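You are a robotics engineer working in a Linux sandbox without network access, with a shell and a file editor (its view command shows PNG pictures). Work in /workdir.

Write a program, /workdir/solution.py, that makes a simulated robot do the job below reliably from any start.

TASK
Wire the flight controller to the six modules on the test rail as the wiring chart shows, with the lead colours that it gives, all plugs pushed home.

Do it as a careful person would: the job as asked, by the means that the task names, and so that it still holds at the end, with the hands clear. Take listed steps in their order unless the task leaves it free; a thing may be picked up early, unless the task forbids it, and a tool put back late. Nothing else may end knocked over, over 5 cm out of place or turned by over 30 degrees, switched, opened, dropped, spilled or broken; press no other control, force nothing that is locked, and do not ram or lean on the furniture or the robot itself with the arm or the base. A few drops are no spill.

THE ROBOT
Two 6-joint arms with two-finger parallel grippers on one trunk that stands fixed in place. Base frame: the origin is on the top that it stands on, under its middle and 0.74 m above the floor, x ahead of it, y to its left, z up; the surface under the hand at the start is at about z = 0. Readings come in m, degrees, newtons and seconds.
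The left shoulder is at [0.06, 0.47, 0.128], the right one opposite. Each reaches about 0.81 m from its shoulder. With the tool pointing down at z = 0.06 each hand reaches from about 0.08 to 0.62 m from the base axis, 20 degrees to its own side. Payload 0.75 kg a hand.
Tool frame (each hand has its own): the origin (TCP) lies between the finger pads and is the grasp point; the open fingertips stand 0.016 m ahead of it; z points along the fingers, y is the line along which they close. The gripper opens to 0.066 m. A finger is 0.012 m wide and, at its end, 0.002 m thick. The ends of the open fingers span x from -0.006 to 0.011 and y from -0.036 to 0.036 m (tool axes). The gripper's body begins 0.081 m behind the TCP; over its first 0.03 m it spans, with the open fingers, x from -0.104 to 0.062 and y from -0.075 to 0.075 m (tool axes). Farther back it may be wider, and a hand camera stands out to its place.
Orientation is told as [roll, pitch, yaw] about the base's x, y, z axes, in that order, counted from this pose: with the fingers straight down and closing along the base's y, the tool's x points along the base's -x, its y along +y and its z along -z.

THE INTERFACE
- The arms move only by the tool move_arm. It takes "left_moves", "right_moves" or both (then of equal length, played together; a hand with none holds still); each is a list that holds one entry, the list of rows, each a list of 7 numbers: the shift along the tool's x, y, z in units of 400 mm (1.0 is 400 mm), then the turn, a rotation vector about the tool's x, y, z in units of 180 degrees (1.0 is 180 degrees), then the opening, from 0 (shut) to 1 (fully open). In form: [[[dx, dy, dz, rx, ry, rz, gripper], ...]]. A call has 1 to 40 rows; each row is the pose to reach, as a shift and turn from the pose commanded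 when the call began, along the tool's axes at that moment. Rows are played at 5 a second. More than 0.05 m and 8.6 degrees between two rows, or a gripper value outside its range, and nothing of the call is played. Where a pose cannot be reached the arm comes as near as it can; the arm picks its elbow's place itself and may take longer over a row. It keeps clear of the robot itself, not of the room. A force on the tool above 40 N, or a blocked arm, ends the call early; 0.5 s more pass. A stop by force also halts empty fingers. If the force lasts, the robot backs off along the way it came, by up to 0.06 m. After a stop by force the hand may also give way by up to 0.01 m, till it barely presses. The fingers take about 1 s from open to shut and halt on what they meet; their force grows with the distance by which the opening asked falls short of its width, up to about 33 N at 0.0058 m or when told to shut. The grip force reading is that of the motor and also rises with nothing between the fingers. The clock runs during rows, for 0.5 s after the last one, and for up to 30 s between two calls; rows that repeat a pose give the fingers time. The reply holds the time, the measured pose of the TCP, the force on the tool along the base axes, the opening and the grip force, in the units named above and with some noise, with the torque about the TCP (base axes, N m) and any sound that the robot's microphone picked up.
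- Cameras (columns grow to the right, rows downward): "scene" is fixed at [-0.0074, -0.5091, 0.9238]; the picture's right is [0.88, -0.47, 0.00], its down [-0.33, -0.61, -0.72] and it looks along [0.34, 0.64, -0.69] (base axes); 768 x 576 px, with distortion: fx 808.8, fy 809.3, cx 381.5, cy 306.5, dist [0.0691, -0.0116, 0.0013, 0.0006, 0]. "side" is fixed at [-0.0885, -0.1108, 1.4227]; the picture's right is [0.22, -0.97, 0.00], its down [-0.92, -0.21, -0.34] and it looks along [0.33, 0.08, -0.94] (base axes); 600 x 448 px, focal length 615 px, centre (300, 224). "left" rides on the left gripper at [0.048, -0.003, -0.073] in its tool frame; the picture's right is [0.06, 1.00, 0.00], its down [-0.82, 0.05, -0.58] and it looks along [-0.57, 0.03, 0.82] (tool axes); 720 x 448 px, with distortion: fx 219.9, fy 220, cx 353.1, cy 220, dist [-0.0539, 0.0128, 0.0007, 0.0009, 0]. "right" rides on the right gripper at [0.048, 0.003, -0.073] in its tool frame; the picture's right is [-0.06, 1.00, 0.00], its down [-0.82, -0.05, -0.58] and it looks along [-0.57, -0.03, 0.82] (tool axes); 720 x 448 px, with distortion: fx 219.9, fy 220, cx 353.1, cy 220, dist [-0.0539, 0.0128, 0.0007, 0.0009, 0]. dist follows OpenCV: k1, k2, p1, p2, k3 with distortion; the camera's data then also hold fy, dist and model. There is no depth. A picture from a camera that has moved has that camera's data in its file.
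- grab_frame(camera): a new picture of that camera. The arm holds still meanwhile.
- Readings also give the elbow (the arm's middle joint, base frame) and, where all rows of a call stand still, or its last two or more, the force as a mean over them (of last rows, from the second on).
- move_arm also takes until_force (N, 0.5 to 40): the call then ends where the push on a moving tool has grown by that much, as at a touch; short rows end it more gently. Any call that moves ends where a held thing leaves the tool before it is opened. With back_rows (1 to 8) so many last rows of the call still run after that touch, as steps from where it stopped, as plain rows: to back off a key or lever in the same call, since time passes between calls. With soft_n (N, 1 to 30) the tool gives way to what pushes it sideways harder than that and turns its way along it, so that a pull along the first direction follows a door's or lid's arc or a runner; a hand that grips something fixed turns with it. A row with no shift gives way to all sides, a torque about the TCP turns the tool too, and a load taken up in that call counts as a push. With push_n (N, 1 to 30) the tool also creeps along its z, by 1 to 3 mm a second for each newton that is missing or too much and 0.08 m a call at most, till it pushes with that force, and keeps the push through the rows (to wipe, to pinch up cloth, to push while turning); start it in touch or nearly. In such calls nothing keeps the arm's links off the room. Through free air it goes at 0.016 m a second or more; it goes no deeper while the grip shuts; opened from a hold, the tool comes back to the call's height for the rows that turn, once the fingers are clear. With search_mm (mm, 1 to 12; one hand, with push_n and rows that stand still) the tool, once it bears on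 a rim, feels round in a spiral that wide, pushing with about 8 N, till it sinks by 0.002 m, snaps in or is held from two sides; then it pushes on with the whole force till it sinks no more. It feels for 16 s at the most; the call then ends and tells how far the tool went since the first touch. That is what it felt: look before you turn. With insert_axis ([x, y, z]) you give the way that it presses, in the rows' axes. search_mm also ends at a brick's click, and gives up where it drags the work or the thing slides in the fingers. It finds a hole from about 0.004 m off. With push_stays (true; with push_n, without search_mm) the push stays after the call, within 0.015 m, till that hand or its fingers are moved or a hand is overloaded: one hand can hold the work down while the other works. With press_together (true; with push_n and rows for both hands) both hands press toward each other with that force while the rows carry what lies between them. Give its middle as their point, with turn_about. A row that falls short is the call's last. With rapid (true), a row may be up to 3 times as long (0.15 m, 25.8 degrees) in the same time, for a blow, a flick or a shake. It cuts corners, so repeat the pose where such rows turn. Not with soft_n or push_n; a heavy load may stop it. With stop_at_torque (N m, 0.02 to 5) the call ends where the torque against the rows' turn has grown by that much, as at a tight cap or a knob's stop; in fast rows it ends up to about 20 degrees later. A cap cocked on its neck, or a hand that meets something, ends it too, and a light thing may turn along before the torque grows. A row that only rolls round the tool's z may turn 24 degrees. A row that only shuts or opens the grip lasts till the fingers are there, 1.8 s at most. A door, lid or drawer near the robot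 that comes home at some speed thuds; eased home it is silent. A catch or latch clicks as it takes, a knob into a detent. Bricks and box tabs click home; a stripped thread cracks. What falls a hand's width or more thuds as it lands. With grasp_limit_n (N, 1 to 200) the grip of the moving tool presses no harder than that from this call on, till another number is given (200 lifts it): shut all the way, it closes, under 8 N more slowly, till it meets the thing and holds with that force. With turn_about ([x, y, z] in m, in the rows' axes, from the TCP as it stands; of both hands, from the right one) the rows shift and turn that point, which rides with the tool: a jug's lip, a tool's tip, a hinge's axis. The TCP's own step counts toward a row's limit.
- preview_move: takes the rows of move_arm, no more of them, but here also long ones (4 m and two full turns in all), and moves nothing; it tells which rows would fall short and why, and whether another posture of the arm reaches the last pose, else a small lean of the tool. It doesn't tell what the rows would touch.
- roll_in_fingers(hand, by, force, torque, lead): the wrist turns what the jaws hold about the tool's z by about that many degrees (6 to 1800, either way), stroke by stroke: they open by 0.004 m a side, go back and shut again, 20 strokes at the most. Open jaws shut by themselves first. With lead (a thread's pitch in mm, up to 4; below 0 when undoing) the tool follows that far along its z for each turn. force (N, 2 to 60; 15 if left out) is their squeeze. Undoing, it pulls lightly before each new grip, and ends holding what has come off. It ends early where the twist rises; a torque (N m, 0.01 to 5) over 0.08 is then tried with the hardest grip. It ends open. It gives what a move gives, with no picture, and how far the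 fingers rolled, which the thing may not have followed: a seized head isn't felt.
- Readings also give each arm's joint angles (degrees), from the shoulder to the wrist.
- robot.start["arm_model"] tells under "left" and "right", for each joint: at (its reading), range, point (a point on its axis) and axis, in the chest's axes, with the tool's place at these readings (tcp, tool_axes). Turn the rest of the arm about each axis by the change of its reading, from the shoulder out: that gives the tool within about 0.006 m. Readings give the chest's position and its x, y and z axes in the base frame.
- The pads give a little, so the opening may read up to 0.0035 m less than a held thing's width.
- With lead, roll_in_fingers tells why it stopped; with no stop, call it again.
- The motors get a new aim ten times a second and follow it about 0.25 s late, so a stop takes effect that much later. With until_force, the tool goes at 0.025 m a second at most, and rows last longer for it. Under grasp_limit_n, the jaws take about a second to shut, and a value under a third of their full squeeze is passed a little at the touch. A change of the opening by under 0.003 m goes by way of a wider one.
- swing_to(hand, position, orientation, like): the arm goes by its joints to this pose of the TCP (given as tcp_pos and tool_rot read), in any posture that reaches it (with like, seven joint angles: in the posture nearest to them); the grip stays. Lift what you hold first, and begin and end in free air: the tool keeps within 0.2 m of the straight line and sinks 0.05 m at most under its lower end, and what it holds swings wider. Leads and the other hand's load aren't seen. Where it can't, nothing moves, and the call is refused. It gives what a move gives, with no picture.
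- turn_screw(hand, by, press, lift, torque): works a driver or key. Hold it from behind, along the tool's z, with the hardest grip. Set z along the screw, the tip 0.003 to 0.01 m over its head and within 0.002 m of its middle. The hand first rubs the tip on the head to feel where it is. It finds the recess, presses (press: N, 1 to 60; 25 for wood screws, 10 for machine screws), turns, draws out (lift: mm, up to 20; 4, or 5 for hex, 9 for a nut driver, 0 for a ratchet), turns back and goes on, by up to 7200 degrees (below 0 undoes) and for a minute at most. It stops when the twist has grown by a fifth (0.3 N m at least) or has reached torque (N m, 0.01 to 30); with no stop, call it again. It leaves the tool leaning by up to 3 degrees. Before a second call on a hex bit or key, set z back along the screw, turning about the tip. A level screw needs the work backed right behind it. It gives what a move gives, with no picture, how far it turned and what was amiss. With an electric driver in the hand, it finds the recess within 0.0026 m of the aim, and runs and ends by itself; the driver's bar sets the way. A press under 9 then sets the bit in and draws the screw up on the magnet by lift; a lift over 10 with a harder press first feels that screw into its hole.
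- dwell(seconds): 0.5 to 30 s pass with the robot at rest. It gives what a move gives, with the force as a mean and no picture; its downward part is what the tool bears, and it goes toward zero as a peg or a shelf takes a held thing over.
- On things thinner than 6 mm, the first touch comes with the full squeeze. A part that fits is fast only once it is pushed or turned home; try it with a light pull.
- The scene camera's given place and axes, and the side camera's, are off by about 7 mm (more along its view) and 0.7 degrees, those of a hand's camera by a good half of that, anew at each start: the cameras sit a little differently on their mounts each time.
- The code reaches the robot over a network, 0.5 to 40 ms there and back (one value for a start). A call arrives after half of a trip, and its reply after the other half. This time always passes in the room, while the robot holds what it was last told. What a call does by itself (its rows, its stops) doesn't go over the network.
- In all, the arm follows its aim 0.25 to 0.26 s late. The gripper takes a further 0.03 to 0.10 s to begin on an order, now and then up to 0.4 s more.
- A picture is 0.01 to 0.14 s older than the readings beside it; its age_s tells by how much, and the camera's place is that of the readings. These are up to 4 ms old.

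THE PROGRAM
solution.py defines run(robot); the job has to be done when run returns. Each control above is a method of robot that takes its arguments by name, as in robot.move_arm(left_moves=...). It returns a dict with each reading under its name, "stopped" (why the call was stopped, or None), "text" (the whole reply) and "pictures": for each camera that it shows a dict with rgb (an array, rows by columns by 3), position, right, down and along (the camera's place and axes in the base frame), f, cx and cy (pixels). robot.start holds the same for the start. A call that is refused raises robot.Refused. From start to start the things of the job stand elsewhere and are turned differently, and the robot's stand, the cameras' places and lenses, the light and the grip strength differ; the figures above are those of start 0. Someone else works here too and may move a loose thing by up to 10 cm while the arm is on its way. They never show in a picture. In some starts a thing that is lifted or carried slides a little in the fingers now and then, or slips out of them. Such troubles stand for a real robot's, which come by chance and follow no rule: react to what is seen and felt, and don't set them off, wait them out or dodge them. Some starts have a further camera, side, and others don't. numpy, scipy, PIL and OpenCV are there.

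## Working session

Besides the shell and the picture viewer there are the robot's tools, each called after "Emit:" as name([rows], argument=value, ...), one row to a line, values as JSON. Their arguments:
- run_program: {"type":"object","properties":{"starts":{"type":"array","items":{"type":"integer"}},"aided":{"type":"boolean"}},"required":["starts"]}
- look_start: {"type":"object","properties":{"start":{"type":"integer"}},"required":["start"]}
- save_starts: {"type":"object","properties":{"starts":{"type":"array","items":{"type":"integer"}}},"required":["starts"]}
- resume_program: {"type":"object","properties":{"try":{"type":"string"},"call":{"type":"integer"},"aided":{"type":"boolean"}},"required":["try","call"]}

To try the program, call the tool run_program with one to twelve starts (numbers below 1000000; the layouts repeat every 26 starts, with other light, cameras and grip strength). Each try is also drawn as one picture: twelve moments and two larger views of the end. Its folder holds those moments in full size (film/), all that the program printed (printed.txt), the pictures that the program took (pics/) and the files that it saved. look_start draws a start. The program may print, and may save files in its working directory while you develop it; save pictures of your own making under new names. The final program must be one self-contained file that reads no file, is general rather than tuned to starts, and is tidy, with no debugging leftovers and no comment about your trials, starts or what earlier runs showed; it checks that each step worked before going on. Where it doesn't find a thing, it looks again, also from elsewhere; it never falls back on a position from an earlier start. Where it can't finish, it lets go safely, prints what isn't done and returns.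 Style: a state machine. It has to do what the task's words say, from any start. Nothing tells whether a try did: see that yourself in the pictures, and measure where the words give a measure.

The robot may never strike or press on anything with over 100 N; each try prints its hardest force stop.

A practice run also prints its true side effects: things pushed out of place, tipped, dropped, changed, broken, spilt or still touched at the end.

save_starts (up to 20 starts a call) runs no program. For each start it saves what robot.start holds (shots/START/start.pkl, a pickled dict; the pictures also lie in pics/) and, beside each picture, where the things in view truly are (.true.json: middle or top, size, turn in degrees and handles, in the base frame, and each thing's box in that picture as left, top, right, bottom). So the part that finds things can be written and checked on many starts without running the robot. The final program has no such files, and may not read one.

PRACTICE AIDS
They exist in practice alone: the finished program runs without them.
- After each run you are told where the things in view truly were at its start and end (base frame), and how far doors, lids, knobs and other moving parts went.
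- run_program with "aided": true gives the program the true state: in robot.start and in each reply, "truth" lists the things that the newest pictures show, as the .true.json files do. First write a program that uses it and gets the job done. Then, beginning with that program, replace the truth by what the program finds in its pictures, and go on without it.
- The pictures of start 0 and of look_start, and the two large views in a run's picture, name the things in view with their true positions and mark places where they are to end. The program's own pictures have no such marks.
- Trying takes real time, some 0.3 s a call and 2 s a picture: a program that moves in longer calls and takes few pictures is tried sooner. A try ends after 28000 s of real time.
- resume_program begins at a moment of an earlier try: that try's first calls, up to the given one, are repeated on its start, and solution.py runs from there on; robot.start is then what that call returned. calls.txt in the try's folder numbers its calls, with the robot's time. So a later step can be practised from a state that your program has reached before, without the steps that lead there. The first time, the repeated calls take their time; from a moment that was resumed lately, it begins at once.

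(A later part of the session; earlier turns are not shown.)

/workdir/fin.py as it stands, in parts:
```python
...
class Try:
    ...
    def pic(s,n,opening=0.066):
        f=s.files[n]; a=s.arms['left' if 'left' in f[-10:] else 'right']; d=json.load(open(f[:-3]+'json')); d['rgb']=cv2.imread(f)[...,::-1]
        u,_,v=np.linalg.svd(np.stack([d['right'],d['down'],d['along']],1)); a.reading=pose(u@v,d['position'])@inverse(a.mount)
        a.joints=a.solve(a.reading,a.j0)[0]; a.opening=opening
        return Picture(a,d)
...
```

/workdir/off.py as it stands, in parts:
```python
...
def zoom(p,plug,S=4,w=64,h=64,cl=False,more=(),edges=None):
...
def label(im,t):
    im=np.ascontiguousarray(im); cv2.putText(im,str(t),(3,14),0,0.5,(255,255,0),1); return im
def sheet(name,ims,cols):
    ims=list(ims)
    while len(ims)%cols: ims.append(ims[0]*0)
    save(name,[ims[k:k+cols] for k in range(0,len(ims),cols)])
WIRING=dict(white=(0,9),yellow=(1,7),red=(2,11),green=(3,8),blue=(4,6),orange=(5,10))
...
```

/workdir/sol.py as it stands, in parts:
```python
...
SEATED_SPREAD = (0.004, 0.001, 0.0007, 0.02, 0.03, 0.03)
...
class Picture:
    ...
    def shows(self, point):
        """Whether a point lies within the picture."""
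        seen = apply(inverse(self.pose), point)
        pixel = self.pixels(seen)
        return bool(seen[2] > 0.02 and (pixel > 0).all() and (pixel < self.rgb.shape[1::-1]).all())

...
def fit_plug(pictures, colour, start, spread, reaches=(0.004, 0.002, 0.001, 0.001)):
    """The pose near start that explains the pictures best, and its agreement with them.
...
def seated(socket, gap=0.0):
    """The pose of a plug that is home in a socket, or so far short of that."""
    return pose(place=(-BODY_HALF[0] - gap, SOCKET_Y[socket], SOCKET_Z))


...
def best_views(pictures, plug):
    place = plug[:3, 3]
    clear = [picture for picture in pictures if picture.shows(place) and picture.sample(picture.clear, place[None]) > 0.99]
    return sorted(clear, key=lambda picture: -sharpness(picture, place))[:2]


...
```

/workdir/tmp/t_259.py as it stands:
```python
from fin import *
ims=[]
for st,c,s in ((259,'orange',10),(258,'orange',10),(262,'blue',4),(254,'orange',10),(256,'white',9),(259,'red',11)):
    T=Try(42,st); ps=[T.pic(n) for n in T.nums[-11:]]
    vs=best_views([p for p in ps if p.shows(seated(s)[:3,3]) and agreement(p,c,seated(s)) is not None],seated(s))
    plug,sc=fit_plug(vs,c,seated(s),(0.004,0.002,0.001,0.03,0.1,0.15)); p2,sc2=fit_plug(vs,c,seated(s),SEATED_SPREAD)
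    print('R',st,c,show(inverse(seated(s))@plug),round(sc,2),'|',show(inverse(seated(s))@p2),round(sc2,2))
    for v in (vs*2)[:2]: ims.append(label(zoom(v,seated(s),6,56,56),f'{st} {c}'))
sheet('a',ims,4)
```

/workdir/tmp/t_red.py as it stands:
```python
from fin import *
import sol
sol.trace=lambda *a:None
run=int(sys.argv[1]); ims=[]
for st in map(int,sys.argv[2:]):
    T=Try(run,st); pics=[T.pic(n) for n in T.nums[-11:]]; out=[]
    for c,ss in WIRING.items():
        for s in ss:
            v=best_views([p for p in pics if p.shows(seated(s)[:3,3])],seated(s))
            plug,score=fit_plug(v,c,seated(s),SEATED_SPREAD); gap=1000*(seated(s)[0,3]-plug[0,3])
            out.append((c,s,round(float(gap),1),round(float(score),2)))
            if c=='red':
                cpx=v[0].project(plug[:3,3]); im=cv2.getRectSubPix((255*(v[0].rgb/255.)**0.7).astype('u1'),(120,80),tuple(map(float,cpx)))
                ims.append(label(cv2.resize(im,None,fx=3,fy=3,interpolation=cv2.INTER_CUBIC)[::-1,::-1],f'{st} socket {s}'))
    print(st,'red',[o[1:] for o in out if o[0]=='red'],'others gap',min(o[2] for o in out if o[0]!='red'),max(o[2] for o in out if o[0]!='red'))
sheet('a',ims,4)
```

View /workdir/tmp/a.png

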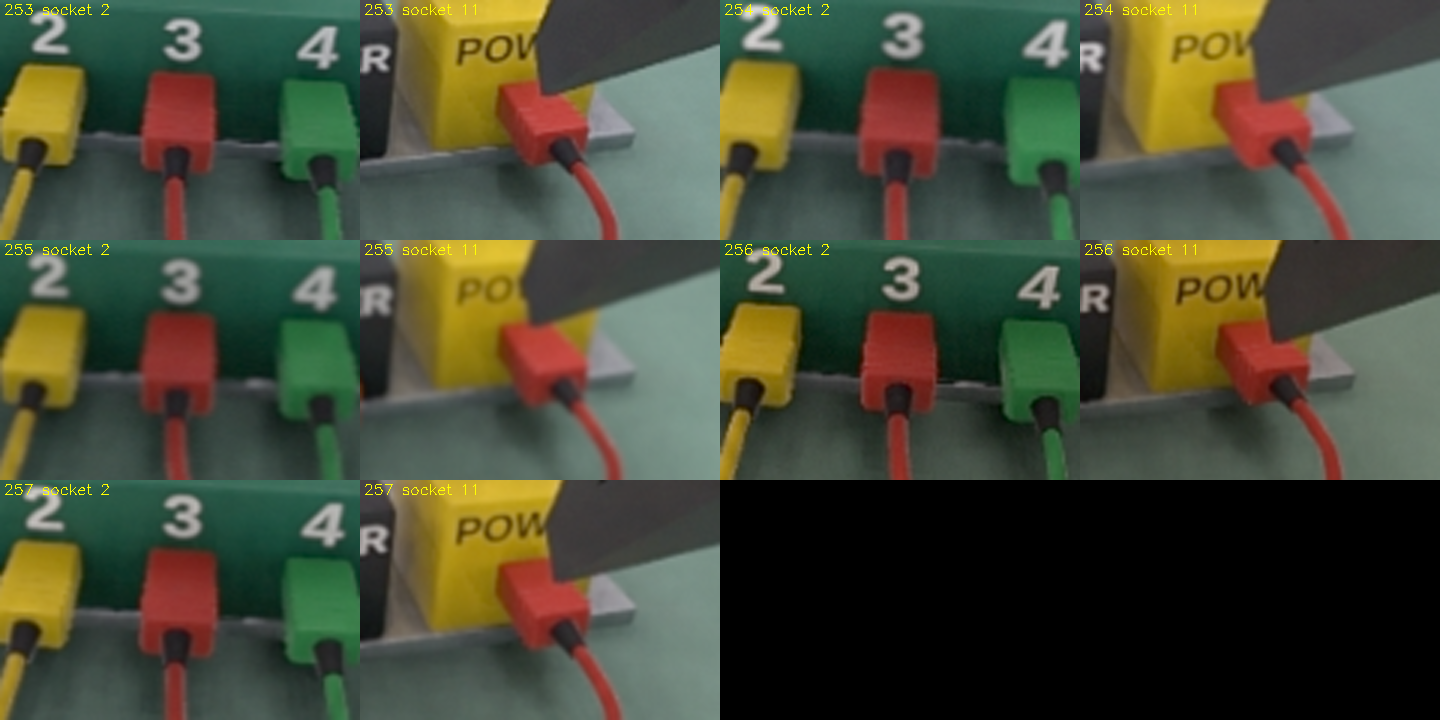

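View /workdir/runs/042_start259/film.png

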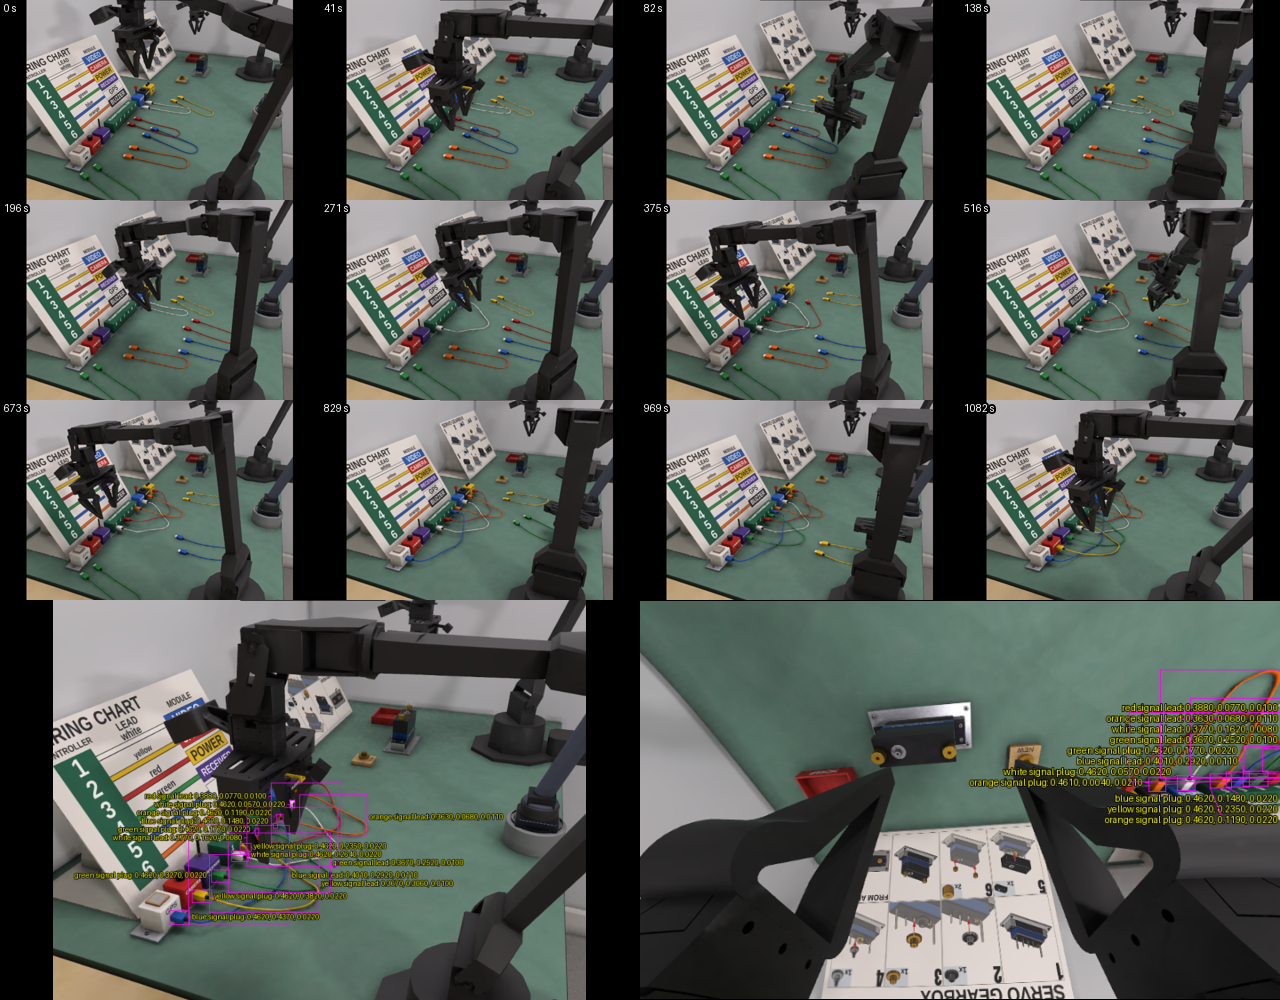

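```bash
cd /workdir && ls runs/042_start258/pics/*.png | sed 's/.*\///;s/_\(.\).*/\1/' | sort -n | head -62 | tr '\n' ' '; echo; ./py - <<'E' 2>&1 | tail -12
from fin import *
Try(42,258)
E
./py tmp/t_red.py 42 259 261 262 263 2>&1 | grep " red \|Error"; cp tmp/a.png tmp/b.png; sed -i "s/(258,'orange',10)/(257,'orange',10)/" tmp/t_259.py; ./py tmp/t_259.py | grep "^R"
```

```text
000l 000r 000s 000s 005l 008l 010l 012l 014l 017l 019l 021l 024l 026l 028l 030l 033l 035l 037l 040l 042l 046r 048r 050r 053r 055r 057r 059r 062r 064r 066r 068r 071r 073r 077l 079l 082l 084l 086l 089l 106l 108l 110l 112l 115l 117l 133l 136l 138l 140l 142l 145l 147l 158l 161l 176l 178l 181l 183l 185l 187l 189l 
calibrate left 17 pics 3036 obs med 0.182 dq [-0.   -0.61  0.22  3.19  1.46 -3.25 -0.4  -0.76 -0.39] [1.3 2.1 0.6]
rail left 126 seen 37 near 37 good rms [0.46 0.38] frame [ 0.4631  0.1828  0.0029  0.0054 -0.011  -0.0146]
colours [1.0074962 0.9836065 1.0086656] (-0.07431248+0.023701444j)
calibrate right 7 pics 944 obs med 0.130 dq [-0.    0.21  0.4  -2.68 -1.3   0.16 -0.19 -0.18 -0.1 ] [-2.1 -1.4  2.1]
calibrate right 13 pics 2416 obs med 0.174 dq [-0.    0.07  0.51 -2.69 -1.31  0.23 -0.22 -0.22 -0.13] [-1.9 -1.6  1.9]
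rail right 75 seen 14 near 14 good rms [0.24 0.33] frame [ 0.482   0.1283 -0.0016  0.0009  0.0052 -0.0158]
Traceback (most recent call last):
  File "<stdin>", line 2, in <module>
  File "/workdir/fin.py", line 22, in __init__
    a.survey+=[s.pic(x) for x in mine[first:first+len(NEAR_VIEWS[n])]]; assert calibrate(a) and fit_rail(a); learn_colours(a); a.survey=[]
                                                                               ^^^^^^^^^^^^^^^^^^^^^^^^^^^^
AssertionError
259 red [(2, 0.1, 0.92), (11, -0.5, 0.88)] others gap -0.6 1.0
261 red [(2, -0.4, 0.92), (11, -0.7, 0.9)] others gap -0.7 0.3
262 red [(2, -0.4, 0.93), (11, -0.3, 0.91)] others gap -0.5 0.6
263 red [(2, 0.2, 0.89), (11, -0.2, 0.88)] others gap -0.6 0.7
R 259 orange [-1.1  2.1 -0.3] [ 0.5 -5.9 -6.3] 0.9 | [-1.   2.3 -0.2] [ 0. -3. -4.] 0.88
R 257 orange [-0.1 -0.2  0.6] [ 0.   1.2 -0.1] 0.86 | [ 0.  -0.3  0.5] [0.  0.7 0.1] 0.86
R 262 blue [-0.9  0.8  1.1] [-0.5  2.8 -4.5] 0.93 | [-0.6  0.8  0.9] [-0.2  1.4 -3.9] 0.93
R 254 orange [-1.  -0.   1.8] [ 0.   4.2 -0.2] 0.85 | [-0.1 -0.3  1. ] [0.3 1.2 0.4] 0.85
R 256 white [-0.4  0.1 -0.4] [-0.5 -3.  -1.5] 0.96 | [-0.6  0.1 -0.3] [-0.4 -2.2 -1.1] 0.96
R 259 red [0.4 0.4 0.1] [-0.5 -0.2  0.3] 0.88 | [ 0.5  0.3 -0. ] [-0.2 -0.1  0.1] 0.88
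```

View /workdir/tmp/a.png

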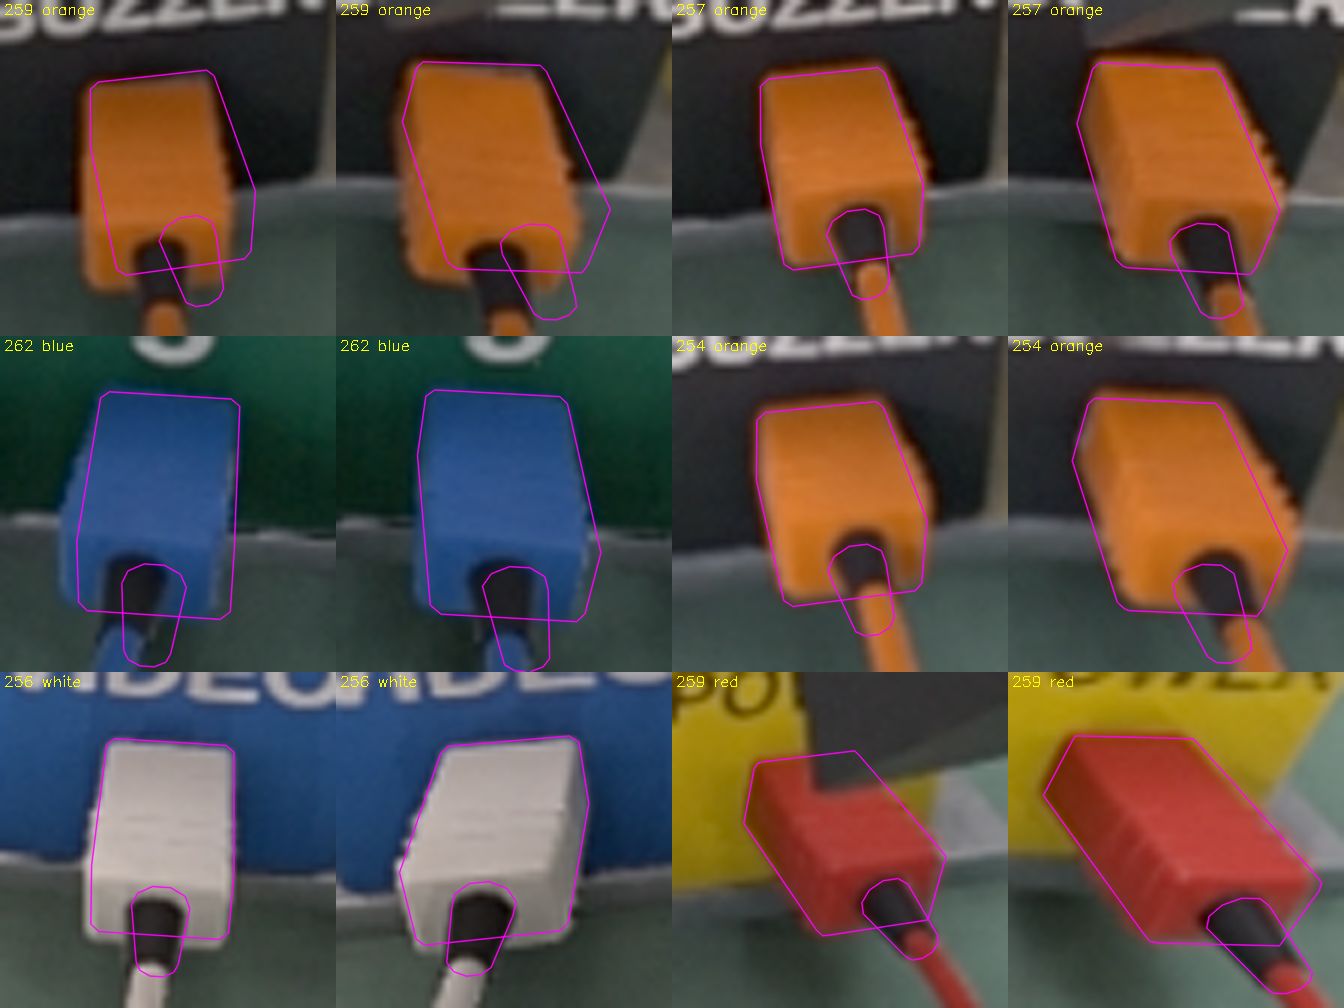

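```bash
cd /workdir && md5sum solution.py tmp/final_042.py && wc solution.py && cat fin.py && cat tmp/t_red.py && cat tmp/t_259.py && ls
```

```text
feb17a211c820ba191c42f057173d36d  solution.py
feb17a211c820ba191c42f057173d36d  tmp/final_042.py
  1914  12076 101295 solution.py
"""replay a final-build try from its pics/ folder"""
from off import *
import json
_S=fake(0)
def mount(arm):
    d=_S.start['pictures'][arm.name]; return inverse(arm.reading0)@Picture(arm,d).read_pose
class Try:
    def __init__(s,run,st):
        s.dir=rundir(run,st); s.files={int(os.path.basename(f).split('_')[0]):f for f in glob.glob(s.dir+'/pics/*.png') if not os.path.basename(f).startswith('000')}
        s.nums=sorted(s.files); s.calls=[(int(l.split()[0]),float(l.split()[1])) for l in open(s.dir+'/calls.txt') if 'grab_frame' in l]
        s.arms={n:Arm(_S,n) for n in ('left','right')}
        for a in s.arms.values(): a.reading0=a.reading; a.mount=mount(a); a.j0=a.joints
        c=f'/workdir/tmp/fin_{run}_{st}.pkl'
        if os.path.exists(c):
            for n,v in pickle.load(open(c,'rb')).items(): s.arms[n].__dict__.update(v)
            return
        for n,k in (('left',0),('right',None)):
            a=s.arms[n]; mine=[x for x in s.nums if n in s.files[x][-10:]]
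            first=len(FIRST_VIEWS[n]); a.survey=[s.pic(x) for x in mine[:first]]; assert calibrate(a)
            if n=='left': set_frame(a,inverse(max((spot_controller(p) for p in a.survey[-3:]),key=lambda f:f[0])[1]))
            else: set_frame(a,s.arms['left'].frame)
            a.survey+=[s.pic(x) for x in mine[first:first+len(NEAR_VIEWS[n])]]; assert calibrate(a) and fit_rail(a); learn_colours(a); a.survey=[]
        pickle.dump({n:{k:getattr(a,k) for k in ('errors','frame','white','mat')} for n,a in s.arms.items()},open(c,'wb'))
    def time(s,n): return s.calls[s.nums.index(n)]
    def pic(s,n,opening=0.066):
        f=s.files[n]; a=s.arms['left' if 'left' in f[-10:] else 'right']; d=json.load(open(f[:-3]+'json')); d['rgb']=cv2.imread(f)[...,::-1]
        u,_,v=np.linalg.svd(np.stack([d['right'],d['down'],d['along']],1)); a.reading=pose(u@v,d['position'])@inverse(a.mount)
        a.joints=a.solve(a.reading,a.j0)[0]; a.opening=opening
        return Picture(a,d)
    def scans(s):
        out=[]
        for i,n in enumerate(s.nums):
            d=json.load(open(s.files[n][:-3]+'json'))
            if 'left' in s.files[n][-10:] and i>25:
                t=s.pic(n).tool
                if np.linalg.norm(t[:3,3]-OVERVIEWS[0][:3])<0.02 and abs(t[:3,2]@view_pose(OVERVIEWS[0])[:3,2])>0.995: out.append(s.nums[i:i+5])
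        return out
if __name__=='__main__':
    T=Try(int(sys.argv[1]),int(sys.argv[2])); sc=T.scans(); print(len(T.nums),len(T.calls),[x[0] for x in sc])
    if len(sys.argv)>3: sc=[x for x in sc if int(sys.argv[3].split('-')[0])<=x[0]<=int(sys.argv[3].split('-')[1])]
    S=0.0019 if len(sc)>6 else 0.0012
    sheet('a',[label(top([T.pic(n) for n in x],x0=0.08,x1=-0.43,y0=0.35,y1=-0.35,s=S),f'{x[0]} {T.time(x[0])}') for x in sc[:24]],4 if len(sc)>6 else 2 if len(sc)<5 else 3)
from fin import *
import sol
sol.trace=lambda *a:None
run=int(sys.argv[1]); ims=[]
for st in map(int,sys.argv[2:]):
    T=Try(run,st); pics=[T.pic(n) for n in T.nums[-11:]]; out=[]
    for c,ss in WIRING.items():
        for s in ss:
            v=best_views([p for p in pics if p.shows(seated(s)[:3,3])],seated(s))
            plug,score=fit_plug(v,c,seated(s),SEATED_SPREAD); gap=1000*(seated(s)[0,3]-plug[0,3])
            out.append((c,s,round(float(gap),1),round(float(score),2)))
            if c=='red':
                cpx=v[0].project(plug[:3,3]); im=cv2.getRectSubPix((255*(v[0].rgb/255.)**0.7).astype('u1'),(120,80),tuple(map(float,cpx)))
                ims.append(label(cv2.resize(im,None,fx=3,fy=3,interpolation=cv2.INTER_CUBIC)[::-1,::-1],f'{st} socket {s}'))
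    print(st,'red',[o[1:] for o in out if o[0]=='red'],'others gap',min(o[2] for o in out if o[0]!='red'),max(o[2] for o in out if o[0]!='red'))
sheet('a',ims,4)
from fin import *
ims=[]
for st,c,s in ((259,'orange',10),(257,'orange',10),(262,'blue',4),(254,'orange',10),(256,'white',9),(259,'red',11)):
    T=Try(42,st); ps=[T.pic(n) for n in T.nums[-11:]]
    vs=best_views([p for p in ps if p.shows(seated(s)[:3,3]) and agreement(p,c,seated(s)) is not None],seated(s))
    plug,sc=fit_plug(vs,c,seated(s),(0.004,0.002,0.001,0.03,0.1,0.15)); p2,sc2=fit_plug(vs,c,seated(s),SEATED_SPREAD)
    print('R',st,c,show(inverse(seated(s))@plug),round(sc,2),'|',show(inverse(seated(s))@p2),round(sc2,2))
    for v in (vs*2)[:2]: ims.append(label(zoom(v,seated(s),6,56,56),f'{st} {c}'))
sheet('a',ims,4)
__pycache__
ba.py
build.py
dev.py
fin.py
geo.py
kin.py
lib0.py
mont.py
off.py
pics
py
runs
sfm.py
shots
sol.py
solution.py
src
start0
sv.py
t1.py
t2.py
t3.py
t4.py
t5.py
t6.py
t7.py
tl.py
tmp
```

```bash
cd /workdir && cat > tmp/t_258.py <<'EOF'
from fin import *
import fin, sol
sol.trace=lambda *a:None
class T2(Try):
    def __init__(s,run,st):
        try: Try.__init__(s,run,st)
        except AssertionError: print('right arm offline fit failed; left only')
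T=T2(42,258); pics=[T.pic(n) for n in T.nums[-11:] if 'left' in T.files[n][-10:]]; out=[]; ims=[]
print(len(pics))
for c,ss in WIRING.items():
    for s in ss:
        v=best_views([p for p in pics if p.shows(seated(s)[:3,3])],seated(s))
        plug,score=fit_plug(v,c,seated(s),SEATED_SPREAD); gap=1000*(seated(s)[0,3]-plug[0,3])
        out.append((c,s,round(float(gap),1),round(float(score),2)))
        ims.append(label(zoom(v[0],seated(s),6,56,56),f'258 {c} {s}'))
print(out)
print(sheet('a',ims,4))
EOF
./py tmp/t_258.py; grep -n "def sheet" -A8 off.py
```

```text
right arm offline fit failed; left only
11
[('white', 0, 0.3, 0.89), ('white', 9, 1.1, 0.91), ('yellow', 1, 0.7, 0.91), ('yellow', 7, -0.3, 0.93), ('red', 2, 0.1, 0.9), ('red', 11, -0.0, 0.88), ('green', 3, -0.2, 0.87), ('green', 8, -0.4, 0.94), ('blue', 4, -0.1, 0.89), ('blue', 6, -0.9, 0.93), ('orange', 5, 0.3, 0.9), ('orange', 10, 0.2, 0.85)]
None
58:def sheet(name,ims,cols):
59-    ims=list(ims)
60-    while len(ims)%cols: ims.append(ims[0]*0)
61-    save(name,[ims[k:k+cols] for k in range(0,len(ims),cols)])
62-WIRING=dict(white=(0,9),yellow=(1,7),red=(2,11),green=(3,8),blue=(4,6),orange=(5,10))
63-def draw_leads(im,leads,x0=0.05,y0=0.33,s=0.0012):
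64-    im=np.ascontiguousarray(im)
65-    px=lambda p: np.round((np.array([x0,y0])-np.asarray(p)[...,:2])[...,::-1]/s*16).astype('i4')
66-    for L in leads:
```

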